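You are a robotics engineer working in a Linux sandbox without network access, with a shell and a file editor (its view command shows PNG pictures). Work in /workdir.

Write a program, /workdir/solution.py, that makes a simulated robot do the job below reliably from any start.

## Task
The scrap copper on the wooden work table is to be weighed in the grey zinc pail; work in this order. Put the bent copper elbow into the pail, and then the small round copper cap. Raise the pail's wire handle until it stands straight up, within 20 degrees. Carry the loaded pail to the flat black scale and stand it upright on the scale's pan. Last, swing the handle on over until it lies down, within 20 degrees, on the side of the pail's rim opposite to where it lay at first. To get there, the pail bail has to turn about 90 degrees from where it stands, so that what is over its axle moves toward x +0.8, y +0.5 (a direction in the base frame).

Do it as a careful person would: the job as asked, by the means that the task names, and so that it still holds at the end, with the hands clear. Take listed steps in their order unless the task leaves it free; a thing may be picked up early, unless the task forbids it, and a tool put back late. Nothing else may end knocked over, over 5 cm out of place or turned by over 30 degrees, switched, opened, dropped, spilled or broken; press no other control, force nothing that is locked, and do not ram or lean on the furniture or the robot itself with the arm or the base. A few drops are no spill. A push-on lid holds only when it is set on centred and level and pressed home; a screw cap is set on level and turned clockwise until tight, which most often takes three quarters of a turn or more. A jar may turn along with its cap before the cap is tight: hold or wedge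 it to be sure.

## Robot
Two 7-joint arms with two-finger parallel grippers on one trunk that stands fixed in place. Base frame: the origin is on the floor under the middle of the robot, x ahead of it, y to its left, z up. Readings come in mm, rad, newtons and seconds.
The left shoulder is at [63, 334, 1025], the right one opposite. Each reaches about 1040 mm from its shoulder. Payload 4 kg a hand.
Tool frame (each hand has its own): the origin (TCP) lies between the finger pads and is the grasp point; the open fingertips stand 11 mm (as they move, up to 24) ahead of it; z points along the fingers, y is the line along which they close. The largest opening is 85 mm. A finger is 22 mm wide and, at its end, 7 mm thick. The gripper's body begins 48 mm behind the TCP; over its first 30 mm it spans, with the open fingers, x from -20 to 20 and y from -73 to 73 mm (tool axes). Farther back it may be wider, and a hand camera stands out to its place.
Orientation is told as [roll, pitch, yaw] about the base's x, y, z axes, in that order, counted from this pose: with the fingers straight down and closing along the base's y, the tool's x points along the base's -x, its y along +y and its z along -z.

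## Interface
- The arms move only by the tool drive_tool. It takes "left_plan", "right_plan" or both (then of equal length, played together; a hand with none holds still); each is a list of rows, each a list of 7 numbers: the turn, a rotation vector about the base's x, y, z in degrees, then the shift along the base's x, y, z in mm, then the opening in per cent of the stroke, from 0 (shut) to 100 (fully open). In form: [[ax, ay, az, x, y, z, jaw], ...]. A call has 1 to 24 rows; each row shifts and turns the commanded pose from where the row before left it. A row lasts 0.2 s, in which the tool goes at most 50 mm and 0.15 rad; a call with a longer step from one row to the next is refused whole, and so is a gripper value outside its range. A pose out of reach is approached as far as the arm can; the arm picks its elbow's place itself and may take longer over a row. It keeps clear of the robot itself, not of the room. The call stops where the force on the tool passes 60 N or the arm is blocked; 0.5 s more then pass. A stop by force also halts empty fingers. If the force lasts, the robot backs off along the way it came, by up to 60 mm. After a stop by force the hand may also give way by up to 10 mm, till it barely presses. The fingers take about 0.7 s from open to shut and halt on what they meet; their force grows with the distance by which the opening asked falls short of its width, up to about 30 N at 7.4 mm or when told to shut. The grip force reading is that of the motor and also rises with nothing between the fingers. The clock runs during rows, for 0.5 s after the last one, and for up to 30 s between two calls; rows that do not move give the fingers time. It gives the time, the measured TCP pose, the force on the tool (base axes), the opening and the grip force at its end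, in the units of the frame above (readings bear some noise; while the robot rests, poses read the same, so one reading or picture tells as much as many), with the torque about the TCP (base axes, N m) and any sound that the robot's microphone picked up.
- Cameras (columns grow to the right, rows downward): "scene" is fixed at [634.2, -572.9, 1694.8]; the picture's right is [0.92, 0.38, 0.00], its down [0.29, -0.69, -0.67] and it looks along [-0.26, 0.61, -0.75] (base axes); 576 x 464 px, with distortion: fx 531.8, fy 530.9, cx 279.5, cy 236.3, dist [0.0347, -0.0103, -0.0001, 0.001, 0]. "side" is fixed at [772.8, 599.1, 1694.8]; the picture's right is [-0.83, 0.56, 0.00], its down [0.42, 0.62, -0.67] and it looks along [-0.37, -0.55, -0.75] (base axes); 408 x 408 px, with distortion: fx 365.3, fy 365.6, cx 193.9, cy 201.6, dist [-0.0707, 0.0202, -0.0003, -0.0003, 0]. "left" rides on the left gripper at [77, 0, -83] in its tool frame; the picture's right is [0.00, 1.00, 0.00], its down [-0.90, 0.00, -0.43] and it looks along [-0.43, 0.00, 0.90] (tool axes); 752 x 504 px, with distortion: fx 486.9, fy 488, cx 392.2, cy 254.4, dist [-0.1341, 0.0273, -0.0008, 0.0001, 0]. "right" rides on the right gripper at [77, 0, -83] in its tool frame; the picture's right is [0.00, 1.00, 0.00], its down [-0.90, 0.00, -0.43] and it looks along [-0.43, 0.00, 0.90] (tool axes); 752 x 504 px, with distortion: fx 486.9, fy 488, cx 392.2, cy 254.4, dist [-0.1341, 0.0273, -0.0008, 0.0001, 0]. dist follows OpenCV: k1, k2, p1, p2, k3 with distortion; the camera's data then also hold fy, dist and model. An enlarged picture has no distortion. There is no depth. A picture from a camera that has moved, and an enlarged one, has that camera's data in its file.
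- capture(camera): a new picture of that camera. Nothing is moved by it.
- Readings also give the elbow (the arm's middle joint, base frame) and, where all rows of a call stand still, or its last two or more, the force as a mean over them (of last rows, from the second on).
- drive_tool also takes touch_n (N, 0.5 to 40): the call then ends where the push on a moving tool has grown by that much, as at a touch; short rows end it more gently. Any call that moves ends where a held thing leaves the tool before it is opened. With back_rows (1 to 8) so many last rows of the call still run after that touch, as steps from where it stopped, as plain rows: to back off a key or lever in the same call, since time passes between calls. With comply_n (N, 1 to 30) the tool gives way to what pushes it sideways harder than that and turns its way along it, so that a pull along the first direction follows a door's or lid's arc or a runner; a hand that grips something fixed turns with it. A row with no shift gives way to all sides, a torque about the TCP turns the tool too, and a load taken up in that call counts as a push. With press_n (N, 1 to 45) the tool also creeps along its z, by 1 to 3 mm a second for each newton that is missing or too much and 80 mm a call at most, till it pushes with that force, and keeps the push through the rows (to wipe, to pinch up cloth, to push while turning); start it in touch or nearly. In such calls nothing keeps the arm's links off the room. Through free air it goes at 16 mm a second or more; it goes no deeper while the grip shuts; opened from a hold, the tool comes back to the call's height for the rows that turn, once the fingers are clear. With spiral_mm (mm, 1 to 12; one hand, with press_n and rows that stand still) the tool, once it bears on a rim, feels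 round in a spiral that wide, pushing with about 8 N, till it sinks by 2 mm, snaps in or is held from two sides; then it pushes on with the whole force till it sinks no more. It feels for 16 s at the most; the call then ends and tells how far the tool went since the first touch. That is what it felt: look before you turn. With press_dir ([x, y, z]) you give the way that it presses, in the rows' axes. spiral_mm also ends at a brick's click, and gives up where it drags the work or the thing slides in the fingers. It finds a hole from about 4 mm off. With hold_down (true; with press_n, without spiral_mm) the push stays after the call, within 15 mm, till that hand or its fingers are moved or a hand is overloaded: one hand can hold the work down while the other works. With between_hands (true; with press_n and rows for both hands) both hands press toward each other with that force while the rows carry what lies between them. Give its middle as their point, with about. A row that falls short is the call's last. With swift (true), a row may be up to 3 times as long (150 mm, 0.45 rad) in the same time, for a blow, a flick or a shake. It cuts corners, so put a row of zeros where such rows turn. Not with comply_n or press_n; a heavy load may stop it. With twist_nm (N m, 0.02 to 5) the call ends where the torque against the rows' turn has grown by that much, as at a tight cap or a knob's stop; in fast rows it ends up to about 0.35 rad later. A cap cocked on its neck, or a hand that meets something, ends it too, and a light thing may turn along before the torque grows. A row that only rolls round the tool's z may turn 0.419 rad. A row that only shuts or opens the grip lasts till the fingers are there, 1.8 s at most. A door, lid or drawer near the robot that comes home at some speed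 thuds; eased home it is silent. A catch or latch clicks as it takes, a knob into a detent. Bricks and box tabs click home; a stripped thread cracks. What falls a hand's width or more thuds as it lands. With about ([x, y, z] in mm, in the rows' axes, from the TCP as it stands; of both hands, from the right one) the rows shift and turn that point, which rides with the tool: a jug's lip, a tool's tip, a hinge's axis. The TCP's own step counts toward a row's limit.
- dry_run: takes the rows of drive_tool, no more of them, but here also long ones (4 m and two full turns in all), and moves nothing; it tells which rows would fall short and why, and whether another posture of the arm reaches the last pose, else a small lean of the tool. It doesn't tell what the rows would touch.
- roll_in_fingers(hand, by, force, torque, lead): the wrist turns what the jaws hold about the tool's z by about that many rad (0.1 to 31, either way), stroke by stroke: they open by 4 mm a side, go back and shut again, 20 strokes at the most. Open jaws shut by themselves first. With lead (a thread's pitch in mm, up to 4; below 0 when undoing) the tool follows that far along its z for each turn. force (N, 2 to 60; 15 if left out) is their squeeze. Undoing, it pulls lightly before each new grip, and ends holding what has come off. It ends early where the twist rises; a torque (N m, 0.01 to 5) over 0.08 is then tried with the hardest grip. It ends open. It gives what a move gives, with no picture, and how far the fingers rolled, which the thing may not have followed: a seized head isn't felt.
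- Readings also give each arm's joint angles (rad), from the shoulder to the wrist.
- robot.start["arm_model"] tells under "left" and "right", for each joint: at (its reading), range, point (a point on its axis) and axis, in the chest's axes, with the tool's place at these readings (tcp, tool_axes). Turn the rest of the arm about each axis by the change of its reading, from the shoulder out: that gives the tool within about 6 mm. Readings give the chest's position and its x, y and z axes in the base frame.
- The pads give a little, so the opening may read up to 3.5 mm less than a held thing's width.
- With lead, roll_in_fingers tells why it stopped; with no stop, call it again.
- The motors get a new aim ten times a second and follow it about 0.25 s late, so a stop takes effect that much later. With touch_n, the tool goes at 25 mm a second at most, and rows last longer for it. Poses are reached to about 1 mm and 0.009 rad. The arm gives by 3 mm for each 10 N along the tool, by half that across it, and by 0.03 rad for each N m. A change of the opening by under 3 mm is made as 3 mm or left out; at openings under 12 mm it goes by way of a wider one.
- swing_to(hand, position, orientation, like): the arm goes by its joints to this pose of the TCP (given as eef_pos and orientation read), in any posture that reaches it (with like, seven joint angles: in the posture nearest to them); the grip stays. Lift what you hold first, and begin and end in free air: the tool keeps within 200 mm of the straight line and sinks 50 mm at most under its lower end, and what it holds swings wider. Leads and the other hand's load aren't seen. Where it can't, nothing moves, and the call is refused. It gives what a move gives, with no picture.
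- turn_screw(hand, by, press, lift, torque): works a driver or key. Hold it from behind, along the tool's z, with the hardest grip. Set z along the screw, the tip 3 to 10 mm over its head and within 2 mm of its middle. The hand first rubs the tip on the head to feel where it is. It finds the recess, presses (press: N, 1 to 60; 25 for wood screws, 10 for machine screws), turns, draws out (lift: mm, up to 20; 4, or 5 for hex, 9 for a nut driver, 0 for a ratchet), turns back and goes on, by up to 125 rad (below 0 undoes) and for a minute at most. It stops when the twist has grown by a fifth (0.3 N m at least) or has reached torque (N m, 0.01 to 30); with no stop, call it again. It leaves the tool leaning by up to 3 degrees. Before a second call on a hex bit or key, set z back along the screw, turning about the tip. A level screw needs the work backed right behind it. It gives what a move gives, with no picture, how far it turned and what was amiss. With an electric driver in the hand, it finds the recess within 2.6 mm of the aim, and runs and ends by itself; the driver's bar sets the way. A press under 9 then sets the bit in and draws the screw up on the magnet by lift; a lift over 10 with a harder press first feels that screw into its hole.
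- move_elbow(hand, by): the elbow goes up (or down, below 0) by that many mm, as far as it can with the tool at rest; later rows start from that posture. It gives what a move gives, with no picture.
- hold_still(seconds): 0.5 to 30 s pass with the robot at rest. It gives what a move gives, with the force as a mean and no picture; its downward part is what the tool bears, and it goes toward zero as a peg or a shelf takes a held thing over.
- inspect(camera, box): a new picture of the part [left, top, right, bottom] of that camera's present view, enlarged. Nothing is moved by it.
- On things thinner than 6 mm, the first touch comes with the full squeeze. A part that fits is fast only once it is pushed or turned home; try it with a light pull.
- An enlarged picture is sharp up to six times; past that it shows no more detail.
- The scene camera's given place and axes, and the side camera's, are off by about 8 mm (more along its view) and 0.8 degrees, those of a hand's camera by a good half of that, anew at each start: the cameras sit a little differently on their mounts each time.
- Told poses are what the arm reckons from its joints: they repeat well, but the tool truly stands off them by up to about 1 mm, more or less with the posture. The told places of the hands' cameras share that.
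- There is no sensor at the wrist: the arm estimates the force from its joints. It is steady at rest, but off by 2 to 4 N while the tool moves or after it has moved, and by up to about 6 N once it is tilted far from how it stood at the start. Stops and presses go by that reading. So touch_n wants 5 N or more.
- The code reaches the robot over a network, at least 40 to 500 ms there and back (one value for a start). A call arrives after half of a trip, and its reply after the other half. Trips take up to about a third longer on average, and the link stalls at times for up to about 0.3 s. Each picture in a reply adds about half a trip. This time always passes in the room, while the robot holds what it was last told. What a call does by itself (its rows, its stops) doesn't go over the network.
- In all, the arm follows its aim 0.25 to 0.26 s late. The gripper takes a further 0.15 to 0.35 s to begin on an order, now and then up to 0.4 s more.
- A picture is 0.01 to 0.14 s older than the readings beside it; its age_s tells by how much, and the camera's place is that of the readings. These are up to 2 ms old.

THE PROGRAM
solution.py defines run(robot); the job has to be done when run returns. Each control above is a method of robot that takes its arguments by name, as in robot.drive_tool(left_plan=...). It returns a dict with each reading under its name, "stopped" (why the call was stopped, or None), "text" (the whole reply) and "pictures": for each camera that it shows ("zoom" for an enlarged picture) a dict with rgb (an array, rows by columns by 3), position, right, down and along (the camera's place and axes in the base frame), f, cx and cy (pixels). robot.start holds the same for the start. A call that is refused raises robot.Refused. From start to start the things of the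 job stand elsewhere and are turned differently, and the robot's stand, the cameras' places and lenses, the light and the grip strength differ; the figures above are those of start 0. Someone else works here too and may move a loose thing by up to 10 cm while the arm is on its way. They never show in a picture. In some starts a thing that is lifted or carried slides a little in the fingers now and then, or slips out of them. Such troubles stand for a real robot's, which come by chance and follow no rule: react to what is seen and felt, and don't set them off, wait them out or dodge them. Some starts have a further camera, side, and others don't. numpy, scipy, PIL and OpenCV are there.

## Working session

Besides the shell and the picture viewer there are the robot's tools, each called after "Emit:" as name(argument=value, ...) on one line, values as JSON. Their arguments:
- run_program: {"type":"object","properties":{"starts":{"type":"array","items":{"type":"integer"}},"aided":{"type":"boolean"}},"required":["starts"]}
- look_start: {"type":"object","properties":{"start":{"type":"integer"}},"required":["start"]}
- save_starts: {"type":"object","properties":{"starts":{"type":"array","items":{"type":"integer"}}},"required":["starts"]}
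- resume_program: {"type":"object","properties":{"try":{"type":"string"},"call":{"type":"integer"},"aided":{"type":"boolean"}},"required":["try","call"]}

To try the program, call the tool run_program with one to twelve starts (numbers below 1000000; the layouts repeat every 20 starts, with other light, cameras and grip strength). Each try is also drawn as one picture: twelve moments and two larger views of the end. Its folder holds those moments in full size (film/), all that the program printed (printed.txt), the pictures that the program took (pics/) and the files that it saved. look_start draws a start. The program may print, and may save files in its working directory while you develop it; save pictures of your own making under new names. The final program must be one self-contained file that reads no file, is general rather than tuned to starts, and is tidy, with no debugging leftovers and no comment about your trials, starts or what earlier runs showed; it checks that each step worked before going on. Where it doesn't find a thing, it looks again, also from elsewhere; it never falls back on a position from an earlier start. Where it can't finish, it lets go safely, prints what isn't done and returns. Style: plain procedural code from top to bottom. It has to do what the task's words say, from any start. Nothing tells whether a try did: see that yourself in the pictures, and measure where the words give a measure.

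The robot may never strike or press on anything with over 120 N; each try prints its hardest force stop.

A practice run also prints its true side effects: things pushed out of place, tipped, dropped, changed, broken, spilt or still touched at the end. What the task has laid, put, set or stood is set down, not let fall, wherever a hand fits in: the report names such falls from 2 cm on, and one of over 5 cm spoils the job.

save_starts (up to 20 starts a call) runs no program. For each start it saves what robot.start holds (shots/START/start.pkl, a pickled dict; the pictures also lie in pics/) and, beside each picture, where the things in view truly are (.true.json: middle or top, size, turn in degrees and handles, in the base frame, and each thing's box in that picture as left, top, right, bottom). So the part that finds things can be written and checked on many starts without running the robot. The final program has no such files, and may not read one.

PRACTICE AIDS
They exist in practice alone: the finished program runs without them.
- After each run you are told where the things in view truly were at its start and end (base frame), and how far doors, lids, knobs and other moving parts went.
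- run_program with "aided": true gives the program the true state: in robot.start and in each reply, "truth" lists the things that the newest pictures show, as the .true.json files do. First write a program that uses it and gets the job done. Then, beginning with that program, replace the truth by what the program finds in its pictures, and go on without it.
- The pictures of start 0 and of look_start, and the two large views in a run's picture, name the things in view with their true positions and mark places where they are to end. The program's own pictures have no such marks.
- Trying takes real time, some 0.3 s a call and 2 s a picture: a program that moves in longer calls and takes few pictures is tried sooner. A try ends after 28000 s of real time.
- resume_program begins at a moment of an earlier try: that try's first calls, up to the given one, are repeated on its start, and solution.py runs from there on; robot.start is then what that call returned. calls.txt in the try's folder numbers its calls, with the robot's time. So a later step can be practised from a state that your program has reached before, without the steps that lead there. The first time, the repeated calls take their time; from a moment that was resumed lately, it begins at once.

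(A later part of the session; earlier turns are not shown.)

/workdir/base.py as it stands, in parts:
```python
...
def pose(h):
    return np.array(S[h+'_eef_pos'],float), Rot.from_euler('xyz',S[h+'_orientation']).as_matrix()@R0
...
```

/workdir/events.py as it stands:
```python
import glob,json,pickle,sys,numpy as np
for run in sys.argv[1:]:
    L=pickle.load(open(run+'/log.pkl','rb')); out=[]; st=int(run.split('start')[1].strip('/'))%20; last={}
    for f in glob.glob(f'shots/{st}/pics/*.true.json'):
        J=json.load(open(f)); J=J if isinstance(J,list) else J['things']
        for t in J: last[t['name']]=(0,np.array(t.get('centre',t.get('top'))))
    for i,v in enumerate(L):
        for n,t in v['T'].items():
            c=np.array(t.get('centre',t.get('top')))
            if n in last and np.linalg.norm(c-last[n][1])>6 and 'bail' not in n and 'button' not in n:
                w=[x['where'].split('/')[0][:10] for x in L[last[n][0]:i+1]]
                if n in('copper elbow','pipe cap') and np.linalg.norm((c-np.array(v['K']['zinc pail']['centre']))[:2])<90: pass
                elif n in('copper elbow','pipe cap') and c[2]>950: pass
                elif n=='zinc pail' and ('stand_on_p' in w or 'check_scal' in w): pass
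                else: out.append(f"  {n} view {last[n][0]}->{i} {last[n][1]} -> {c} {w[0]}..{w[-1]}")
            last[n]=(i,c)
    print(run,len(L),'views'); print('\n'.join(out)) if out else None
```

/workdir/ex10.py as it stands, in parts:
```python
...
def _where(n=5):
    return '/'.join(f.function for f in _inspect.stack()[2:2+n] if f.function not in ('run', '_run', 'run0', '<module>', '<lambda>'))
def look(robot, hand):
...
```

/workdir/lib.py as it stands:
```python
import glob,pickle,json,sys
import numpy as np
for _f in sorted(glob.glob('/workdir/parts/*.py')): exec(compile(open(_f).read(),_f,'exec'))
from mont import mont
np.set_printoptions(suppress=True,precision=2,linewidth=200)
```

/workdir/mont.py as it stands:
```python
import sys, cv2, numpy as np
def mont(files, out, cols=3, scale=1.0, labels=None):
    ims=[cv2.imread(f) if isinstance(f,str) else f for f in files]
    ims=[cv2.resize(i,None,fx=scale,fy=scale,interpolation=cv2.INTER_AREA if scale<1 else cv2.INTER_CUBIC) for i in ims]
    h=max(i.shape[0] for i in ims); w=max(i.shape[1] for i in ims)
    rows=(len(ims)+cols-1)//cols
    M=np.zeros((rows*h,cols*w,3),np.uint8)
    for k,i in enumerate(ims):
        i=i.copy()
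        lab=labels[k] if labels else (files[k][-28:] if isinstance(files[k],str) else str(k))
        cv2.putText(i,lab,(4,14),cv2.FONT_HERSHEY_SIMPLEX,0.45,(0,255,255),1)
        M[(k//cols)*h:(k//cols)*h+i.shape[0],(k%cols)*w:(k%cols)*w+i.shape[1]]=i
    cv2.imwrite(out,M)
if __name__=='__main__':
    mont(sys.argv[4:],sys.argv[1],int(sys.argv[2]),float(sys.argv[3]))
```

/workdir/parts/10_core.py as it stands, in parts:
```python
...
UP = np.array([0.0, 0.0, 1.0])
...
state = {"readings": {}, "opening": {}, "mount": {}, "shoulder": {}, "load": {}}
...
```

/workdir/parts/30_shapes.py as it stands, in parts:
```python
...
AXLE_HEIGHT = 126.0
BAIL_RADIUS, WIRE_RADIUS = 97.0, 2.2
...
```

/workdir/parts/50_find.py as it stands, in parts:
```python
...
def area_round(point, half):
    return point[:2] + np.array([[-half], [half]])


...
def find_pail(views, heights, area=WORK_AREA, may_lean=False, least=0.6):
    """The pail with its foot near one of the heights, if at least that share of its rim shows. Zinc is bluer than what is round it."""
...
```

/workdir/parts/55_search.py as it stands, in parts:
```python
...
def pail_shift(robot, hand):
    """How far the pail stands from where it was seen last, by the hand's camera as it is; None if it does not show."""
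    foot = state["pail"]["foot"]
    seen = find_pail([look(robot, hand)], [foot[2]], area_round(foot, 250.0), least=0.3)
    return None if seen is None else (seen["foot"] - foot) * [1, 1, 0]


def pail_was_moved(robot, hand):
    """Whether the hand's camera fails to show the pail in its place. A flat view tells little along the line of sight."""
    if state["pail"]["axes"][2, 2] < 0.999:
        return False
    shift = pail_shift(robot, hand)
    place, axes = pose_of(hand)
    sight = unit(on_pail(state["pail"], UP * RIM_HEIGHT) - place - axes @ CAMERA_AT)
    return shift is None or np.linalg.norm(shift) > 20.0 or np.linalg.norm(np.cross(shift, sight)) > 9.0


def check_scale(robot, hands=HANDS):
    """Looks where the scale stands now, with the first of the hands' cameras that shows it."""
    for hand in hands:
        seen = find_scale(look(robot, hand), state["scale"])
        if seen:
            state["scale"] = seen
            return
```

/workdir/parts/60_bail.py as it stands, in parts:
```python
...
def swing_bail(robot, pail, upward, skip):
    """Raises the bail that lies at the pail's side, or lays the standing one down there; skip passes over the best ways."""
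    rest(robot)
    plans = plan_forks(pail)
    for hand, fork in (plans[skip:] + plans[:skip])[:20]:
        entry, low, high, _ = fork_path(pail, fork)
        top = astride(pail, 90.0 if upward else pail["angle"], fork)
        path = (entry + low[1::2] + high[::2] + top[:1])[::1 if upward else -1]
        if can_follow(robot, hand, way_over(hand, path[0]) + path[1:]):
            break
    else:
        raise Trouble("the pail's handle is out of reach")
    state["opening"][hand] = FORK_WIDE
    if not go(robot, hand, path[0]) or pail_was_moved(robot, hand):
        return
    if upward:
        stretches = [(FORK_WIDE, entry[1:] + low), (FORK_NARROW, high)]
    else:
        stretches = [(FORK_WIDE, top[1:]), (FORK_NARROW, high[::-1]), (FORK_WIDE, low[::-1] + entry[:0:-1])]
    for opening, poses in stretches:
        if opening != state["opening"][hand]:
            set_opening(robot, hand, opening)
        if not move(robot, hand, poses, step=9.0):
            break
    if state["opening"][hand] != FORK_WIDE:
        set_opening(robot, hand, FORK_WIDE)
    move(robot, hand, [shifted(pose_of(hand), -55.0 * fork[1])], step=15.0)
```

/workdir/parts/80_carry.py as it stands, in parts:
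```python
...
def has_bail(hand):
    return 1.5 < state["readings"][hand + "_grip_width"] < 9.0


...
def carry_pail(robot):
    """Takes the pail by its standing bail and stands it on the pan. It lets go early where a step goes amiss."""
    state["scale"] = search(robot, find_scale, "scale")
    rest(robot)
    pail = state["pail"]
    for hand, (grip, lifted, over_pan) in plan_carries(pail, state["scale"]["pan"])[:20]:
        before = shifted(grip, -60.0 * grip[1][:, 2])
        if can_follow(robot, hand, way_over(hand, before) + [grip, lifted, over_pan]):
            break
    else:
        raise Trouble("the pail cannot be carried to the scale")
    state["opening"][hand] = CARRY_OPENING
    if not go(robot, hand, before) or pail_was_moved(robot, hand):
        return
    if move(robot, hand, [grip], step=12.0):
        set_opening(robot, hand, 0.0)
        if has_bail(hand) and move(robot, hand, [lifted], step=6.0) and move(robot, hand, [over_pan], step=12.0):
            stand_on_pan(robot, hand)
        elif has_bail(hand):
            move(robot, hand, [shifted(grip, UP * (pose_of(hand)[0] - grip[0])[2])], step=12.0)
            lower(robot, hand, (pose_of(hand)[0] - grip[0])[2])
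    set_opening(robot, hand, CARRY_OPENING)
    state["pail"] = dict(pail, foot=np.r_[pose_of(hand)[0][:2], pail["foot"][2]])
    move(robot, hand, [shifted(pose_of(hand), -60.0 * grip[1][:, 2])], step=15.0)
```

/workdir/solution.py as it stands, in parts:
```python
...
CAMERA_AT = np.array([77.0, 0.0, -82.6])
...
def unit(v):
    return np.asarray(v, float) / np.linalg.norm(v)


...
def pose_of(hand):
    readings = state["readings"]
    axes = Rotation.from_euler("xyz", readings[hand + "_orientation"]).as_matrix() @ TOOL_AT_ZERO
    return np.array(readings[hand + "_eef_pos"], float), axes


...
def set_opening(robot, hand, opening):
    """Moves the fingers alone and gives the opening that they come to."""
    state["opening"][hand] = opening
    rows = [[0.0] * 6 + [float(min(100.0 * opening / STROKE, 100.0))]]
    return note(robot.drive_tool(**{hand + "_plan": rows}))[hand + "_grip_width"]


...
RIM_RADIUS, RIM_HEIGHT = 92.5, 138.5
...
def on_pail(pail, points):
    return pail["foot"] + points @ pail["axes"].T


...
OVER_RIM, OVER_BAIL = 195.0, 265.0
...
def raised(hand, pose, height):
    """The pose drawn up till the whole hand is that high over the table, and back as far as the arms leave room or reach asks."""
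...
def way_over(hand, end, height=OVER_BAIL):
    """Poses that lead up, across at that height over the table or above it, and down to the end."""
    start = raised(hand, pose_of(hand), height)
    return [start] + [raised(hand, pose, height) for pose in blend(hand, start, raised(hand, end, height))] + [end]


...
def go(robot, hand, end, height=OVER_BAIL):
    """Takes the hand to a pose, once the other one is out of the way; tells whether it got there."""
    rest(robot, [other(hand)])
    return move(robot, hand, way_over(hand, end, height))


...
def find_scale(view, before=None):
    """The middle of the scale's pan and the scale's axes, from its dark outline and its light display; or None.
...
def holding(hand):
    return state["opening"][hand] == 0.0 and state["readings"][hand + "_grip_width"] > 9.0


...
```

```bash
cd /workdir && python events.py runs/024*; python tlog.py runs/024_start44 | tail -22; cat tlog.py
```

```text
runs/024_start40 45 views
runs/024_start41 44 views
runs/024_start42 46 views
runs/024_start43 47 views
runs/024_start44 46 views
runs/024_start45 46 views
24 r watch/study_pail/weigh [ 597 -162 1197] 84.8 pail [685.0, -200.0, 930.0] 0 -0.0 [690.0, -170.0, 873.0] [708.0, -226.0, 871.0]
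25 r watch/study_pail/weigh [ 620 -272 1197] 84.8 pail [685.0, -200.0, 930.0] 0 -0.0 [690.0, -170.0, 873.0] [708.0, -226.0, 871.0]
26 r pail_shift/pail_was_mo [ 547 -280 1062] 36.4 pail [685.0, -200.0, 930.0] 0 -0.0 [690.0, -170.0, 873.0] [708.0, -226.0, 871.0]
27 r watch/study_pail/weigh [ 599 -169 1187] 85.2 pail [685.0, -200.0, 930.0] 0 90.4 [690.0, -170.0, 873.0] [708.0, -226.0, 871.0]
28 r watch/study_pail/weigh [ 619 -265 1187] 85.2 pail [685.0, -200.0, 930.0] 0 90.4 [690.0, -170.0, 873.0] [708.0, -226.0, 871.0]
29 l search/carry_pail/carr [ 530  361 1371] 85.2 pail [685.0, -200.0, 930.0] 0 90.4 [690.0, -170.0, 873.0] [708.0, -226.0, 871.0]
30 l pail_shift/pail_was_mo [ 648 -210 1120] 40.0 pail [685.0, -200.0, 930.0] 0 90.4 [690.0, -170.0, 873.0] [708.0, -226.0, 871.0]
31 l check_scale/weigh [ 530  361 1372] 85.2 pail [685.0, -200.0, 930.0] 0 90.4 [690.0, -170.0, 873.0] [708.0, -226.0, 871.0]
32 r watch/study_pail/weigh [ 591 -216 1187] 85.2 pail [685.0, -200.0, 930.0] 0 90.4 [690.0, -170.0, 873.0] [708.0, -226.0, 871.0]
33 r watch/study_pail/weigh [ 604 -312 1188] 85.2 pail [685.0, -200.0, 930.0] 0 90.4 [690.0, -170.0, 873.0] [708.0, -226.0, 871.0]
34 r watch/study_pail/weigh [ 598 -162 1196] 85.2 pail [685.0, -200.0, 930.0] 0 90.4 [690.0, -170.0, 873.0] [708.0, -226.0, 871.0]
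35 r watch/study_pail/weigh [ 621 -272 1196] 85.2 pail [685.0, -200.0, 930.0] 0 90.4 [690.0, -170.0, 873.0] [708.0, -226.0, 871.0]
36 l search/carry_pail/carr [ 530  361 1372] 85.2 pail [685.0, -200.0, 930.0] 0 90.4 [690.0, -170.0, 873.0] [708.0, -226.0, 871.0]
37 l pail_shift/pail_was_mo [ 661 -156 1118] 40.0 pail [685.0, -200.0, 930.0] 0 90.4 [690.0, -170.0, 873.0] [708.0, -226.0, 871.0]
38 l stand_on_pan/carry_pai [ 636   22 1128] 4.4 pail [636.0, 20.0, 974.0] 1 89.8 [640.0, 50.0, 916.0] [659.0, -6.0, 915.0]
39 r check_scale/stand_on_p [ 530 -361 1370] 85.2 pail [636.0, 20.0, 973.0] 1 89.8 [641.0, 50.0, 916.0] [659.0, -6.0, 915.0]
40 l check_scale/weigh [ 531  361 1371] 85.2 pail [638.0, 30.0, 948.0] 0 90.4 [642.0, 60.0, 891.0] [661.0, 5.0, 889.0]
41 r watch/study_pail/weigh [ 544   33 1187] 85.2 pail [638.0, 30.0, 948.0] 0 90.4 [642.0, 60.0, 891.0] [661.0, 5.0, 889.0]
42 r watch/study_pail/weigh [ 598  -52 1186] 85.2 pail [638.0, 30.0, 948.0] 0 90.4 [642.0, 60.0, 891.0] [661.0, 5.0, 889.0]
43 l pail_shift/pail_was_mo [ 575  138 1106] 36.4 pail [638.0, 30.0, 948.0] 0 90.4 [642.0, 60.0, 891.0] [661.0, 5.0, 889.0]
44 r watch/study_pail/weigh [ 544   31 1206] 85.2 pail [637.0, 30.0, 948.0] 0 180.0 [642.0, 60.0, 891.0] [660.0, 5.0, 889.0]
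45 r watch/study_pail/weigh [ 598  -54 1207] 85.2 pail [637.0, 30.0, 948.0] 0 180.0 [642.0, 60.0, 891.0] [660.0, 5.0, 889.0]
import pickle,numpy as np,sys
L=pickle.load(open(sys.argv[1]+'/log.pkl','rb'))
for i,v in enumerate(L):
    K=v['K']; g=lambda n,k='centre':K.get(n,{}).get(k)
    print(i,v['hand'][0],v['where'][:22],np.round(v['tool'][0]).astype(int),v['opening'],'pail',g('zinc pail'),g('zinc pail','tilt'),g('pail bail','now'),g('copper elbow'),g('pipe cap'))
```

```bash
cd /workdir && cat > hang.py <<'EOF'
from lib import *
for run in sys.argv[1:]:
    L=pickle.load(open(run+'/log.pkl','rb'))
    for i,v in enumerate(L):
        if v['where'].startswith('stand_on_pan'):
            state.update(v['state']); place=v['tool'][0]
            foot=place-UP*(AXLE_HEIGHT+BAIL_RADIUS+2); state['dbg']=[]
            h=find_pail([v],foot[2]+np.array([-12.,-6,0]),area_round(foot,140.),least=0.3)
            t=np.array(v['K']['zinc pail']['centre'])-[0,0,70]
            pan=np.array(v['K']['kitchen scale pan']['top']) if 'kitchen scale pan' in v['K'] else np.zeros(3)
            end=np.array(L[-1]['K']['zinc pail']['centre'])
            print(run[5:],i,v['hand'][0],'tilt',round(np.degrees(np.arccos(-v['tool'][1][2,2]))),'grip-true',np.round(foot-t,1),'seen-true',None if h is None else np.round(h['foot']-t,1),np.round(state['dbg'][0][1:],2),'pan',np.round(L[i+2]['state']['scale']['pan']-pan,1),'end',(end-pan)[:2], 'ptilt',v['K']['zinc pail'].get('tilt'))
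EOF
python hang.py runs/01[5-9]* runs/02[0-4]* 2>&1 | cut -c1-200
```

```text
015_start0 19 l tilt 45 grip-true [ 0.1  2.1 -1.2] seen-true [-0.5 -1.8  0.2] [0.56 0.94 0.52] pan [ 1.  -0.5  0.6] end [1. 1.] ptilt 0
015_start0 20 r tilt 31 grip-true [-106.1 -379.8  242.1] seen-true None [0.92 0.19 0.18] pan [ 1.  -0.5  0.6] end [1. 1.] ptilt 0
015_start16 25 r tilt 45 grip-true [-1.4 -0.7 -0.2] seen-true [-0.2  0.4 -0.2] [0.55 0.88 0.48] pan [ 1.5 -0.9  0.9] end [ 2. -1.] ptilt 0
015_start16 26 l tilt 31 grip-true [-107.9  288.6  241.8] seen-true None [0.54 0.17 0.09] pan [ 1.5 -0.9  0.9] end [ 2. -1.] ptilt 0
016_start2 19 r tilt 35 grip-true [-1.4 -5.   0.1] seen-true [-1.5 -0.2 -0.7] [0.6  0.99 0.59] pan [ 0.1 -1.4  0.1] end [ 2. -2.] ptilt 0
016_start2 20 l tilt 31 grip-true [-108.7  337.5  242.8] seen-true None [0.52 0.32 0.17] pan [ 0.1 -1.4  0.1] end [ 2. -2.] ptilt 0
016_start3 19 r tilt 35 grip-true [-8.9 -3.7  0. ] seen-true [0.5 1.3 1. ] [0.49 0.8  0.39] pan [ 2.7 -4.1  0. ] end [ 4. -5.] ptilt 1
016_start3 20 l tilt 31 grip-true [-118.1  288.2  244.1] seen-true None [0.33 0.32 0.11] pan [ 2.7 -4.1  0. ] end [ 4. -5.] ptilt 1
016_start4 21 l tilt 55 grip-true [ 0.7  3.3 -0.6] seen-true [ 1.6 -0.8 -0.9] [0.51 0.98 0.5 ] pan [-2.2 -5.1 -0.3] end [-2. -4.] ptilt 1
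016_start4 22 r tilt 31 grip-true [-109.4 -377.7  243.6] seen-true None [0.91 0.21 0.19] pan [-2.2 -5.1 -0.3] end [-2. -4.] ptilt 1
016_start5 22 r tilt 35 grip-true [-8.3 -1.5  1.2] seen-true [ 2.2 -1.2  0.7] [0.57 0.99 0.57] pan [ 1.7 -2.6  1.3] end [ 1. -3.] ptilt 1
016_start5 23 l tilt 31 grip-true [-115.   393.4  244.1] seen-true None [0.6  0.32 0.19] pan [ 1.7 -2.6  1.3] end [ 1. -3.] ptilt 1
016_start6 21 r tilt 35 grip-true [-8.2 -5.  -0.5] seen-true [-1.4  1.8 -0.9] [0.42 0.9  0.38] pan [0.8 1.2 0.8] end [3. 0.] ptilt 1
016_start6 22 l tilt 31 grip-true [-115.9  335.7  242.1] seen-true None [0.52 0.25 0.13] pan [0.8 1.2 0.8] end [3. 0.] ptilt 1
016_start7 19 r tilt 45 grip-true [-7.7  1.1 -0.8] seen-true [ 0.9  0.6 -1.4] [0.51 0.95 0.48] pan [ 0.6 -3.5  0.8] end [ 1. -3.] ptilt 1
016_start7 20 l tilt 31 grip-true [-114.6  343.1  241.9] seen-true None [0.77 0.24 0.18] pan [ 0.6 -3.5  0.8] end [ 1. -3.] ptilt 1
017_start10 19 r tilt 45 grip-true [-2.  -2.7 -1.8] seen-true [-0.8 -0.1 -0.8] [0.56 0.84 0.47] pan [ 1.8 -1.3  0.6] end [2. 0.] ptilt 1
017_start10 20 l tilt 31 grip-true [-109.1  338.9  242. ] seen-true None [0.51 0.31 0.16] pan [ 1.8 -1.3  0.6] end [2. 0.] ptilt 1
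017_start11 19 l tilt 55 grip-true [-2.6  1.5 -1. ] seen-true [ 1.3 -0.1 -1.7] [0.52 0.98 0.52] pan [1.2 2.4 0.1] end [2. 4.] ptilt 2
017_start11 20 r tilt 31 grip-true [-160.1 -434.5  242.6] seen-true None [0.68 0.27 0.18] pan [1.2 2.4 0.1] end [2. 4.] ptilt 2
017_start12 19 r tilt 45 grip-true [-18.5  -0.4   2.8] seen-true [-1.3  1.2  0.3] [0.62 0.89 0.55] pan [ 0.8 -1.3  1.9] end [ 3. -3.] ptilt 5
017_start12 20 l tilt 31 grip-true [-126.1  340.1  245.5] seen-true None [0.52 0.31 0.16] pan [ 0.8 -1.3  1.9] end [ 3. -3.] ptilt 5
017_start13 19 r tilt 45 grip-true [-6.1 -4.   0.5] seen-true [ 0.5 -0.9 -1. ] [0.53 0.91 0.48] pan [2.8 0.5 0.9] end [3. 2.] ptilt 1
017_start13 20 l tilt 31 grip-true [-115.8  335.5  243.2] seen-true None [0.56 0.3  0.17] pan [2.8 0.5 0.9] end [3. 2.] ptilt 1
017_start14 29 r tilt 45 grip-true [ 3.2 -2.9  0. ] seen-true [ 0.7 -1.1  0.1] [0.56 0.97 0.54] pan [ 0.2 -2.6  0.6] end [ 1. -2.] ptilt 1
017_start14 30 l tilt 31 grip-true [-102.2  393.1  242.8] seen-true None [0.55 0.32 0.18] pan [ 0.2 -2.6  0.6] end [ 1. -2.] ptilt 1
017_start9 19 r tilt 45 grip-true [ 0.9 -3.1 -0.4] seen-true [ 1.1 -1.1 -0.4] [0.57 0.93 0.52] pan [ 1.5 -3.1  1.1] end [ 2. -2.] ptilt 1
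017_start9 20 l tilt 31 grip-true [-108.6  338.2  242.7] seen-true None [0.52 0.35 0.18] pan [ 1.5 -3.1  1.1] end [ 2. -2.] ptilt 1
Traceback (most recent call last):
  File "/workdir/hang.py", line 3, in <module>
    L=pickle.load(open(run+'/log.pkl','rb'))
                  ~~~~^^^^^^^^^^^^^^^^^^^^^
FileNotFoundError: [Errno 2] No such file or directory: 'runs/018_start14/log.pkl'
```

```bash
cd /workdir && sed -i "s/if v\['where'\].startswith('stand_on_pan'):/if v['where'].startswith('stand_on_pan') and v['opening']<10:/" hang.py && python hang.py runs/02[1-4]* 2>&1 | cut -c1-200
```

```text
Traceback (most recent call last):
  File "/workdir/hang.py", line 3, in <module>
    L=pickle.load(open(run+'/log.pkl','rb'))
                  ~~~~^^^^^^^^^^^^^^^^^^^^^
FileNotFoundError: [Errno 2] No such file or directory: 'runs/021_start15/log.pkl'
```

```bash
cd /workdir && python hang.py $(ls -d runs/02[2-4]*) 2>&1 | cut -c1-200
```

```text
022_start20 19 l tilt 45 grip-true [ 1.1  4.2 -0.8] seen-true [ 0.  -0.3 -1. ] [0.58 0.96 0.56] pan [-2.1 -7.2  0.6] end [-2. -7.] ptilt 0
022_start21 19 r tilt 35 grip-true [-10.8  -3.1   5.3] seen-true [-2.3  0.3 -0.8] [0.61 0.97 0.59] pan [ 2.1 -1.1  0.8] end [ 6. -1.] ptilt 3
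022_start22 19 r tilt 35 grip-true [-0.3 -2.7  0.3] seen-true [-0.8 -0.3 -1.2] [0.57 0.97 0.56] pan [ 0.8 -2.6 -0.4] end [ 1. -1.] ptilt 0
022_start23 19 r tilt 35 grip-true [-10.5  -2.9  -1.8] seen-true [-2.1  1.6 -2.3] [0.45 0.87 0.39] pan [ 1.8 -2.  -0.3] end [ 5. -2.] ptilt 1
022_start24 21 l tilt 55 grip-true [ 4.1  2.4 -0.5] seen-true [ 1.  -0.3 -0.3] [0.49 0.97 0.48] pan [ 0.6 -4.9  0.8] end [ 2. -6.] ptilt 1
022_start25 22 r tilt 35 grip-true [-11.3  -1.   -0.5] seen-true [-0.  -0.3 -1.2] [0.61 0.97 0.59] pan [-0.4 -1.8 -0.5] end [ 1. -2.] ptilt 1
022_start26 21 r tilt 35 grip-true [-6.2 -3.6  1.1] seen-true [-2.   1.6  0.1] [0.43 0.9  0.39] pan [ 2.6 -0.6  0.6] end [ 5. -2.] ptilt 1
022_start27 19 r tilt 45 grip-true [-7.   3.1 -0.1] seen-true [-0.3  1.3 -0.7] [0.55 0.97 0.53] pan [ 1.6 -3.1  1.5] end [ 2. -1.] ptilt 1
022_start28 19 r tilt 45 grip-true [-3.1  0.9  0.6] seen-true [-0.6  0.6 -0.3] [0.55 0.89 0.49] pan [ 0.4 -1.5  1. ] end [ 1. -3.] ptilt 1
022_start29 19 r tilt 45 grip-true [-1.2 -2.2  0.6] seen-true [ 0.1 -0.  -0.2] [0.56 0.96 0.53] pan [ 2.8 -1.3  0.8] end [ 3. -1.] ptilt 1
023_start30 19 r tilt 45 grip-true [-1.9 -5.6  0.6] seen-true [ 1.  -1.4 -0.5] [0.56 0.75 0.42] pan [ 2.5 -6.3 -0.1] end [ 2. -5.] ptilt 0
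023_start31 19 l tilt 55 grip-true [-4.3  2.   5.3] seen-true [ 1.6 -0.  -0.9] [0.48 0.98 0.48] pan [4.  1.1 0.6] end [3. 2.] ptilt 2
023_start32 19 r tilt 45 grip-true [-3.2 -2.5 -1. ] seen-true [-0.   1.  -1.1] [0.55 0.86 0.48] pan [ 0.3 -1.8  0.7] end [ 1. -3.] ptilt 0
023_start33 19 r tilt 45 grip-true [-6.3 -2.5 -0.1] seen-true [ 0.8  0.  -0.7] [0.56 0.94 0.52] pan [-0.2 -1.7  1.2] end [-2.  2.] ptilt 1
023_start34 19 r tilt 45 grip-true [ 0.2 -2.9 -0.6] seen-true [ 1.1 -1.2 -0.2] [0.58 0.93 0.54] pan [ 3.4 -0.6  0.1] end [3. 1.] ptilt 1
023_start35 19 l tilt 54 grip-true [0.7 1.2 0.9] seen-true [ 0.6 -0.6  0. ] [0.49 0.98 0.48] pan [-0.8  3.8  1.4] end [0. 4.] ptilt 1
023_start36 24 r tilt 45 grip-true [-2.3 -0.9  0.2] seen-true [-0.9  0.1 -0.5] [0.57 0.94 0.53] pan [ 0.7 -2.8 -0.2] end [ 1. -2.] ptilt 0
023_start37 19 r tilt 45 grip-true [ 0.5  0.7 -1.2] seen-true [-0.3  1.3 -1. ] [0.57 0.97 0.55] pan [ 0.9 -3.4 -0.2] end [ 2. -4.] ptilt 1
023_start38 19 r tilt 55 grip-true [ 2.3 -3.3 -1. ] seen-true [ 0.6 -0.6 -0.7] [0.54 0.88 0.48] pan [ 0.4 -2.9  0.6] end [ 0. -2.] ptilt 1
023_start39 19 r tilt 45 grip-true [-3.  -1.6  0.9] seen-true [-1.2 -0.7 -0.3] [0.57 0.9  0.52] pan [2.5 2.1 0.6] end [4. 3.] ptilt 1
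024_start40 37 l tilt 45 grip-true [0.3 4.  0.3] seen-true [ 1.   0.2 -0.9] [0.55 0.98 0.54] pan [-1.9 -4.6  0.9] end [-2. -4.] ptilt 1
024_start41 36 r tilt 35 grip-true [ 1.1 -0.9  1.3] seen-true [ 0.5 -0.   0.2] [0.61 0.99 0.6 ] pan [1.1 1.9 0.7] end [1. 2.] ptilt 1
024_start42 38 r tilt 35 grip-true [-0.9 -4.1 -0.3] seen-true [-0.7  0.1 -0.9] [0.58 0.99 0.57] pan [ 3.3 -2.6 -0.2] end [ 4. -3.] ptilt 0
024_start43 37 r tilt 35 grip-true [-23.1  -5.    0.8] seen-true [-1.4  4.9 -1.8] [0.5  0.77 0.38] pan [ 0.1 -3.1  0.2] end [6. 2.] ptilt 2
024_start43 39 r tilt 35 grip-true [-22.   -5.    0.6] seen-true [-4.4 -2.8  1.8] [0.46 0.78 0.36] pan [-0.3  0.1  0.2] end [6. 2.] ptilt 2
024_start44 38 l tilt 55 grip-true [-0.3  2.5 -1. ] seen-true [ 0.3 -0.1 -1.4] [0.5  0.98 0.49] pan [-0.8 10.4  1. ] end [-1. 10.] ptilt 1
024_start45 38 r tilt 35 grip-true [-5.9 -1.7  0.2] seen-true [ 0.8 -0.7 -0.9] [0.57 0.97 0.56] pan [-1.2  0.   1.5] end [-1.  0.] ptilt 1
```

```bash
cd /workdir && cat > pan.py <<'EOF'
from lib import *
A=[];B=[];C=[]
for run in sys.argv[1:]:
    L=pickle.load(open(run+'/log.pkl','rb'))
    for i,v in enumerate(L):
        if v['where'].startswith('stand_on_pan') and v['opening']<10:
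            pan=np.array(v['K']['kitchen scale pan']['top'])
            A.append(v['state']['scale']['pan']-pan); B.append(L[i+2]['state']['scale']['pan']-pan); C.append(L[-1]['state']['scale']['pan']-pan)
            break
for X in (A,B,C):
    X=np.array(X); print(X.mean(0),X.std(0),np.abs(X).max(0))
EOF
python pan.py $(ls -d runs/02[2-4]*)
```

```text
[1.54 0.53 0.53] [1.23 1.75 0.59] [4.   3.41 1.54]
[ 0.95 -1.41  0.53] [1.61 3.38 0.59] [ 4.   10.4   1.54]
[ 1.08 -1.16  0.53] [1.22 2.02 0.59] [3.28 5.94 1.54]
```

```bash
cd /workdir && cp -r parts parts_bak_024 && python - <<'EOF'
import re
def sub(f,a,b):
    s=open(f).read(); assert s.count(a)==1,(f,a,s.count(a)); open(f,'w').write(s.replace(a,b))
sub('parts/55_search.py','''def pail_was_moved(robot, hand):
    """Whether the hand's camera fails to show the pail in its place. A flat view tells little along the line of sight."""
    if state["pail"]["axes"][2, 2] < 0.999:
        return False
    shift = pail_shift(robot, hand)
    place, axes = pose_of(hand)
    sight = unit(on_pail(state["pail"], UP * RIM_HEIGHT) - place - axes @ CAMERA_AT)
    return shift is None or np.linalg.norm(shift) > 20.0 or np.linalg.norm(np.cross(shift, sight)) > 9.0
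''','''def come_to_pail(robot, hand, pose):
    """Takes the hand to a pose beside the pail; tells whether it got there and the pail is still in its place.

    It looks before it comes down and again after. A flat view tells little along the line of sight.
    """
    if state["pail"]["axes"][2, 2] < 0.999:
        return go(robot, hand, pose)
    if not go(robot, hand, raised(hand, pose, OVER_BAIL)):
        return False
    shift = pail_shift(robot, hand)
    if shift is not None and np.linalg.norm(shift) > 25.0 or not move(robot, hand, [pose], step=25.0):
        return False
    shift = pail_shift(robot, hand)
    sight = unit(on_pail(state["pail"], UP * RIM_HEIGHT) - pose[0] - pose[1] @ CAMERA_AT)
    return shift is not None and np.linalg.norm(shift) < 20.0 and np.linalg.norm(np.cross(shift, sight)) < 9.0
''')
sub('parts/55_search.py','''    """Looks where the scale stands now, with the first of the hands' cameras that shows it."""
    for hand in hands:
        seen = find_scale(look(robot, hand), state["scale"])
        if seen:
            state["scale"] = seen
            return
''','''    """Looks whether the scale has been moved. The pail hides much of it, so a small difference does not count."""
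    for hand in hands:
        seen = find_scale(look(robot, hand), state["scale"])
        if seen:
            if np.linalg.norm(seen["pan"] - state["scale"]["pan"]) > 15.0:
                state["scale"] = seen
            return
''')
sub('parts/60_bail.py','if not go(robot, hand, path[0]) or pail_was_moved(robot, hand):','if not come_to_pail(robot, hand, path[0]):')
sub('parts/80_carry.py','if not go(robot, hand, before) or pail_was_moved(robot, hand):','if not come_to_pail(robot, hand, before):')
EOF
cat > ex12.py <<'EOF'

# ---- fault injection (dev only): the grip lets go once with a piece and once with the pail
_rng = np.random.default_rng(0); _done = set()
def _slip(robot, hand):
    print('inject slip at', np.round(pose_of(hand)[0]), round(state['readings']['time']))
    set_opening(robot, hand, state['readings'][hand + '_grip_width'] + 16.0); robot.hold_still(seconds=0.5); set_opening(robot, hand, 0.0)
_move2 = move
def move(robot, hand, poses, **k):
    w = _where(1)
    if w == 'bring_to_pail' and k.get('step') == 25.0 and holding(hand):
        state['n'] = state.get('n', 0) + 1
        if state['n'] == state['which']:
            a, b = pose_of(hand), poses[0]
            _move2(robot, hand, [(a[0] + _rng.uniform(0, 1) * (b[0] - a[0]), a[1])], **k) if _rng.uniform() < 0.5 else _move2(robot, hand, [poses[0], (poses[0][0] + _rng.uniform(0, 0.6) * (poses[-1][0] - poses[0][0]), poses[0][1])], **k)
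            _slip(robot, hand); return _move2(robot, hand, poses[-1:], **k) if False else _move2(robot, hand, way_over(hand, poses[-1], OVER_RIM - 10), **k)
    if w == 'carry_pail' and k.get('step') == 12.0 and has_bail(hand) and 'pail' not in _done:
        _done.add('pail'); a = pose_of(hand)
        _move2(robot, hand, [(a[0] + _rng.uniform(0.1, 0.9) * (poses[0][0] - a[0]), a[1])], **k); _slip(robot, hand)
    return _move2(robot, hand, poses, **k)
_run1 = run
def run(robot):
    global _rng
    _rng = np.random.default_rng(int(robot.start['pictures']['scene']['rgb'].sum()))
    state['which'] = _rng.integers(1, 3)
    _run1(robot)
EOF
cat parts/*.py ex10.py ex12.py > solution.py && python -c "import solution"
```

```text
(no output)
```

Emit:
run_program(starts=[46,47,48,49,50,51], aided=true)

```text
start 46: the program ran to its end; ended at 506 s after 246 calls; force stops 0; side effects: none; picture: runs/025_start46/film.png
truly, at the start (base frame, mm): copper elbow middle [472.0, 399.0, 869.0], turned -61.0 degrees; zinc pail middle [631.0, -257.0, 930.0], turned -71.0 degrees; pipe cap middle [598.0, 162.0, 867.0], turned -92.0 degrees; pail bail middle [688.0, -237.0, 986.0], turned to -0.0 degrees (shut 0.0, open 180.0); kitchen scale pan top [638.0, 20.0, 878.0], turned -90.0 degrees; kitchen scale tare button middle [534.0, -35.0, 879.0], slid to -0.0 (shut 0.0, open 2.0); thread tape middle [510.0, 330.0, 867.0], turned 6.0 degrees; kitchen scale middle [620.0, 20.0, 869.0], turned -90.0 degrees
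truly, at the end (base frame, mm): copper elbow middle [648.0, 62.0, 891.0], turned -35.0 degrees; zinc pail middle [640.0, 16.0, 948.0], turned -67.0 degrees; pipe cap middle [678.0, 36.0, 889.0], turned -51.0 degrees; pail bail middle [584.0, -7.0, 1004.0], turned to 180.0 degrees (shut 0.0, open 180.0); kitchen scale pan top [638.0, 20.0, 878.0], turned -90.0 degrees; spin dryer lid middle [780.0, 420.0, 1207.0], turned to -0.0 degrees (shut 0.0, open 95.0); main water valve middle [826.0, -400.0, 1160.0], turned to 90.0 degrees (shut 0.0, open 90.0); filter flush valve middle [826.0, -204.0, 1210.0], turned to 0.0 degrees (shut 0.0, open 90.0); spin button middle [631.0, 380.0, 948.0], slid to -0.0 (shut 0.0, open 3.0)
truly, parts that move: pail bail turns from 0 (shut) to 180 (open) degrees: -0 at the start, -0 to 180 on the way, 180 at the end; kitchen scale tare button slides from 0 (shut) to 2 (open) mm: -0 at the start, -0 to -0 on the way, -0 at the end; spin dryer lid turns from 0 (shut) to 95 (open) degrees: -0 at the start, -0 to -0 on the way, -0 at the end; spin button slides from 0 (shut) to 3 (open) mm: -0 at the start, -0 to -0 on the way, -0 at the end; filter flush valve turns from 0 (shut) to 90 (open) degrees: 0 at the start, 0 to 0 on the way, 0 at the end; main water valve turns from 0 (shut) to 90 (open) degrees: 90 at the start, 90 to 90 on the way, 90 at the end; pump motor fan turns from 0 (shut) to 360 (open) degrees: 0 at the start, 0 to 0 on the way, 0 at the end; tester switch slides from 0 (shut) to 12 (open) mm: 0 at the start, 0 to 0 on the way, 0 at the end
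inject slip at [ 600.  -78. 1076.] 98
inject slip at [ 639.  -55. 1128.] 241
Done: the copper is in the pail on the scale, with the handle laid over.
69 views

start 47: the program ran to its end; ended at 297 s after 161 calls; force stops 0; side effects: none; picture: runs/025_start47/film.png
truly, at the start (base frame, mm): copper elbow middle [585.0, 195.0, 869.0], turned 49.0 degrees; zinc pail middle [683.0, -237.0, 930.0], turned 73.0 degrees; pipe cap middle [595.0, 375.0, 867.0], turned -78.0 degrees; pail bail middle [625.0, -219.0, 986.0], turned to -0.0 degrees (shut 0.0, open 180.0); kitchen scale pan top [638.0, 20.0, 878.0], turned -90.0 degrees; kitchen scale tare button middle [534.0, -35.0, 879.0], slid to -0.0 (shut 0.0, open 2.0); kitchen scale middle [620.0, 20.0, 869.0], turned -90.0 degrees; thread tape middle [510.0, 330.0, 867.0], turned 6.0 degrees
truly, at the end (base frame, mm): copper elbow middle [599.0, 36.0, 891.0], turned -70.0 degrees; zinc pail middle [640.0, 20.0, 948.0], turned 65.0 degrees; pipe cap middle [633.0, 23.0, 893.0], turned -111.0 degrees; pail bail middle [695.0, -5.0, 1004.0], turned to 180.0 degrees (shut 0.0, open 180.0); kitchen scale pan top [638.0, 20.0, 878.0], turned -90.0 degrees; spin dryer lid middle [779.0, 420.0, 1207.0], turned to -0.0 degrees (shut 0.0, open 95.0); main water valve middle [826.0, -400.0, 1160.0], turned to 90.0 degrees (shut 0.0, open 90.0); filter flush valve middle [826.0, -204.0, 1210.0], turned to 0.0 degrees (shut 0.0, open 90.0); spin button middle [630.0, 380.0, 948.0], slid to -0.0 (shut 0.0, open 3.0)
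truly, parts that move: pail bail turns from 0 (shut) to 180 (open) degrees: -0 at the start, -0 to 180 on the way, 180 at the end; kitchen scale tare button slides from 0 (shut) to 2 (open) mm: -0 at the start, -0 to -0 on the way, -0 at the end; spin dryer lid turns from 0 (shut) to 95 (open) degrees: -0 at the start, -0 to -0 on the way, -0 at the end; spin button slides from 0 (shut) to 3 (open) mm: -0 at the start, -0 to -0 on the way, -0 at the end; filter flush valve turns from 0 (shut) to 90 (open) degrees: 0 at the start, 0 to 0 on the way, 0 at the end; main water valve turns from 0 (shut) to 90 (open) degrees: 90 at the start, 90 to 90 on the way, 90 at the end; tester switch slides from 0 (shut) to 12 (open) mm: 0 at the start, 0 to 0 on the way, 0 at the end; pump motor fan turns from 0 (shut) to 360 (open) degrees: 0 at the start, 0 to 0 on the way, 0 at the end
inject slip at [554. 165. 974.] 38
inject slip at [ 669. -155. 1129.] 197
Done: the copper is in the pail on the scale, with the handle laid over.
45 views

start 48: the program ran to its end; ended at 309 s after 163 calls; force stops 0; side effects: none; picture: runs/025_start48/film.png
truly, at the start (base frame, mm): copper elbow middle [646.0, 250.0, 869.0], turned -163.0 degrees; zinc pail middle [586.0, -248.0, 930.0], turned 178.0 degrees; pipe cap middle [642.0, 166.0, 867.0], turned 88.0 degrees; pail bail middle [584.0, -309.0, 986.0], turned to -0.0 degrees (shut 0.0, open 180.0); kitchen scale pan top [688.0, -30.0, 878.0], turned -90.0 degrees; kitchen scale tare button middle [584.0, -85.0, 879.0], slid to -0.0 (shut 0.0, open 2.0); thread tape middle [560.0, 280.0, 867.0], turned 6.0 degrees; kitchen scale middle [670.0, -30.0, 869.0], turned -90.0 degrees
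truly, at the end (base frame, mm): copper elbow middle [701.0, -51.0, 891.0], turned -141.0 degrees; zinc pail middle [688.0, -32.0, 948.0], turned 174.0 degrees; pipe cap middle [692.0, -90.0, 893.0], turned -176.0 degrees; pail bail middle [695.0, 29.0, 1004.0], turned to 180.0 degrees (shut 0.0, open 180.0); kitchen scale pan top [688.0, -30.0, 878.0], turned -90.0 degrees; spin dryer lid middle [830.0, 370.0, 1207.0], turned to -0.0 degrees (shut 0.0, open 95.0); filter flush valve middle [876.0, -254.0, 1210.0], turned to 0.0 degrees (shut 0.0, open 90.0); main water valve middle [876.0, -450.0, 1160.0], turned to 90.0 degrees (shut 0.0, open 90.0); spin button middle [681.0, 330.0, 948.0], slid to -0.0 (shut 0.0, open 3.0)
truly, parts that move: pail bail turns from 0 (shut) to 180 (open) degrees: -0 at the start, -0 to 180 on the way, 180 at the end; kitchen scale tare button slides from 0 (shut) to 2 (open) mm: -0 at the start, -0 to -0 on the way, -0 at the end; spin dryer lid turns from 0 (shut) to 95 (open) degrees: -0 at the start, -0 to -0 on the way, -0 at the end; spin button slides from 0 (shut) to 3 (open) mm: -0 at the start, -0 to -0 on the way, -0 at the end; filter flush valve turns from 0 (shut) to 90 (open) degrees: 0 at the start, 0 to 0 on the way, 0 at the end; main water valve turns from 0 (shut) to 90 (open) degrees: 90 at the start, 90 to 90 on the way, 90 at the end; pump motor fan turns from 0 (shut) to 360 (open) degrees: 0 at the start, 0 to 0 on the way, 0 at the end; tester switch slides from 0 (shut) to 12 (open) mm: 0 at the start, 0 to 0 on the way, 0 at the end
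inject slip at [ 575.  226. 1044.] 41
inject slip at [ 631. -148. 1126.] 198
Done: the copper is in the pail on the scale, with the handle laid over.
44 views

start 49: the program ran to its end; ended at 352 s after 163 calls; force stops 0; side effects: none; picture: runs/025_start49/film.png
truly, at the start (base frame, mm): copper elbow middle [572.0, 360.0, 869.0], turned 114.0 degrees; zinc pail middle [561.0, -202.0, 930.0], turned -102.0 degrees; pipe cap middle [537.0, 159.0, 867.0], turned 135.0 degrees; pail bail middle [621.0, -215.0, 986.0], turned to -0.0 degrees (shut 0.0, open 180.0); kitchen scale pan top [638.0, 20.0, 878.0], turned -90.0 degrees; kitchen scale tare button middle [534.0, -35.0, 879.0], slid to -0.0 (shut 0.0, open 2.0); kitchen scale middle [620.0, 20.0, 869.0], turned -90.0 degrees; thread tape middle [510.0, 330.0, 867.0], turned 6.0 degrees; filter flush valve middle [826.0, -204.0, 1210.0], turned to 0.0 degrees (shut 0.0, open 90.0)
truly, at the end (base frame, mm): copper elbow middle [663.0, 51.0, 891.0], turned -94.0 degrees; zinc pail middle [638.0, 17.0, 948.0], turned -103.0 degrees; pipe cap middle [667.0, 3.0, 889.0], turned 75.0 degrees; pail bail middle [579.0, 31.0, 1004.0], turned to 180.0 degrees (shut 0.0, open 180.0); kitchen scale pan top [638.0, 20.0, 878.0], turned -90.0 degrees; spin dryer lid middle [779.0, 420.0, 1207.0], turned to -0.0 degrees (shut 0.0, open 95.0); main water valve middle [826.0, -400.0, 1160.0], turned to 90.0 degrees (shut 0.0, open 90.0); filter flush valve middle [826.0, -204.0, 1210.0], turned to 0.0 degrees (shut 0.0, open 90.0); spin button middle [630.0, 380.0, 948.0], slid to -0.0 (shut 0.0, open 3.0)
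truly, parts that move: pail bail turns from 0 (shut) to 180 (open) degrees: -0 at the start, -0 to 180 on the way, 180 at the end; kitchen scale tare button slides from 0 (shut) to 2 (open) mm: -0 at the start, -0 to -0 on the way, -0 at the end; filter flush valve turns from 0 (shut) to 90 (open) degrees: 0 at the start, 0 to 0 on the way, 0 at the end; spin dryer lid turns from 0 (shut) to 95 (open) degrees: -0 at the start, -0 to -0 on the way, -0 at the end; spin button slides from 0 (shut) to 3 (open) mm: -0 at the start, -0 to -0 on the way, -0 at the end; main water valve turns from 0 (shut) to 90 (open) degrees: 90 at the start, 90 to 90 on the way, 90 at the end; pump motor fan turns from 0 (shut) to 360 (open) degrees: 0 at the start, 0 to 0 on the way, 0 at the end; tester switch slides from 0 (shut) to 12 (open) mm: 0 at the start, 0 to 0 on the way, 0 at the end
inject slip at [ 512.  333. 1029.] 46
inject slip at [ 615.  -50. 1128.] 240
Done: the copper is in the pail on the scale, with the handle laid over.
45 views

start 50: the program ran to its end; ended at 310 s after 158 calls; force stops 0; side effects: none; picture: runs/025_start50/film.png
truly, at the start (base frame, mm): copper elbow middle [478.0, 53.0, 869.0], turned -2.0 degrees; zinc pail middle [688.0, -173.0, 930.0], turned -3.0 degrees; pipe cap middle [600.0, 272.0, 867.0], turned -160.0 degrees; pail bail middle [691.0, -112.0, 986.0], turned to -0.0 degrees (shut 0.0, open 180.0); kitchen scale pan top [638.0, 20.0, 878.0], turned -90.0 degrees; kitchen scale tare button middle [534.0, -35.0, 879.0], slid to -0.0 (shut 0.0, open 2.0); kitchen scale middle [620.0, 20.0, 869.0], turned -90.0 degrees; thread tape middle [510.0, 330.0, 867.0], turned 6.0 degrees
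truly, at the end (base frame, mm): copper elbow middle [644.0, -5.0, 891.0], turned 58.0 degrees; zinc pail middle [639.0, 19.0, 948.0], turned -2.0 degrees; pipe cap middle [668.0, -28.0, 889.0], turned -51.0 degrees; pail bail middle [637.0, -41.0, 1004.0], turned to 180.0 degrees (shut 0.0, open 180.0); kitchen scale pan top [638.0, 20.0, 878.0], turned -90.0 degrees; spin dryer lid middle [780.0, 420.0, 1207.0], turned to -0.0 degrees (shut 0.0, open 95.0); main water valve middle [826.0, -400.0, 1160.0], turned to 90.0 degrees (shut 0.0, open 90.0); filter flush valve middle [826.0, -204.0, 1210.0], turned to 0.0 degrees (shut 0.0, open 90.0); spin button middle [631.0, 380.0, 948.0], slid to -0.0 (shut 0.0, open 3.0)
truly, parts that move: pail bail turns from 0 (shut) to 180 (open) degrees: -0 at the start, -0 to 180 on the way, 180 at the end; kitchen scale tare button slides from 0 (shut) to 2 (open) mm: -0 at the start, -0 to -0 on the way, -0 at the end; spin dryer lid turns from 0 (shut) to 95 (open) degrees: -0 at the start, -0 to -0 on the way, -0 at the end; spin button slides from 0 (shut) to 3 (open) mm: -0 at the start, -0 to -0 on the way, -0 at the end; filter flush valve turns from 0 (shut) to 90 (open) degrees: 0 at the start, 0 to 0 on the way, 0 at the end; main water valve turns from 0 (shut) to 90 (open) degrees: 90 at the start, 90 to 90 on the way, 90 at the end; tester switch slides from 0 (shut) to 12 (open) mm: 0 at the start, 0 to 0 on the way, 0 at the end; pump motor fan turns from 0 (shut) to 360 (open) degrees: 0 at the start, 0 to 0 on the way, 0 at the end
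inject slip at [575. 247. 953.] 86
inject slip at [ 674. -130. 1128.] 207
Done: the copper is in the pail on the scale, with the handle laid over.
43 views

start 51: the program ran to its end; ended at 376 s after 198 calls; force stops 0; side effects: none; picture: runs/025_start51/film.png
truly, at the start (base frame, mm): copper elbow middle [634.0, 309.0, 869.0], turned -47.0 degrees; zinc pail middle [751.0, -158.0, 930.0], turned -49.0 degrees; pipe cap middle [599.0, 198.0, 867.0], turned -152.0 degrees; pail bail middle [797.0, -118.0, 986.0], turned to -0.0 degrees (shut 0.0, open 180.0); kitchen scale pan top [688.0, 70.0, 878.0], turned -90.0 degrees; kitchen scale tare button middle [584.0, 15.0, 879.0], slid to -0.0 (shut 0.0, open 2.0)
truly, at the end (base frame, mm): copper elbow middle [682.0, 59.0, 891.0], turned 41.0 degrees; zinc pail middle [685.0, 80.0, 948.0], turned -46.0 degrees; pipe cap middle [725.0, 38.0, 893.0], turned -139.0 degrees; pail bail middle [641.0, 38.0, 1004.0], turned to 180.0 degrees (shut 0.0, open 180.0); kitchen scale pan top [688.0, 70.0, 878.0], turned -90.0 degrees; spin dryer lid middle [830.0, 470.0, 1207.0], turned to -0.0 degrees (shut 0.0, open 95.0); main water valve middle [876.0, -350.0, 1160.0], turned to 90.0 degrees (shut 0.0, open 90.0); filter flush valve middle [876.0, -154.0, 1210.0], turned to 0.0 degrees (shut 0.0, open 90.0)
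truly, parts that move: pail bail turns from 0 (shut) to 180 (open) degrees: -0 at the start, -0 to 180 on the way, 180 at the end; kitchen scale tare button slides from 0 (shut) to 2 (open) mm: -0 at the start, -0 to -0 on the way, -0 at the end; spin button slides from 0 (shut) to 3 (open) mm: -0 at the start, -0 to -0 on the way, -0 at the end; spin dryer lid turns from 0 (shut) to 95 (open) degrees: -0 at the start, -0 to -0 on the way, -0 at the end; main water valve turns from 0 (shut) to 90 (open) degrees: 90 at the start, 90 to 90 on the way, 90 at the end; filter flush valve turns from 0 (shut) to 90 (open) degrees: 0 at the start, 0 to 0 on the way, 0 at the end; tester switch slides from 0 (shut) to 12 (open) mm: 0 at the start, 0 to 0 on the way, 0 at the end; pump motor fan turns from 0 (shut) to 360 (open) degrees: 0 at the start, 0 to 0 on the way, 0 at the end
inject slip at [ 551.  170. 1054.] 83
inject slip at [ 730.  -84. 1128.] 204
move failed in move/carry_pail left [ 697.   25. 1129.] [ 687.   69. 1128.] stopped in row 11 (left hand): the held thing left the tool; the commanded pose is now the measured one 254.9 [] [-0.11, 0.506, -0.6, 1.447, -0.314, 0.396, 0.77]
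Done: the copper is in the pail on the scale, with the handle laid over.
51 views
```

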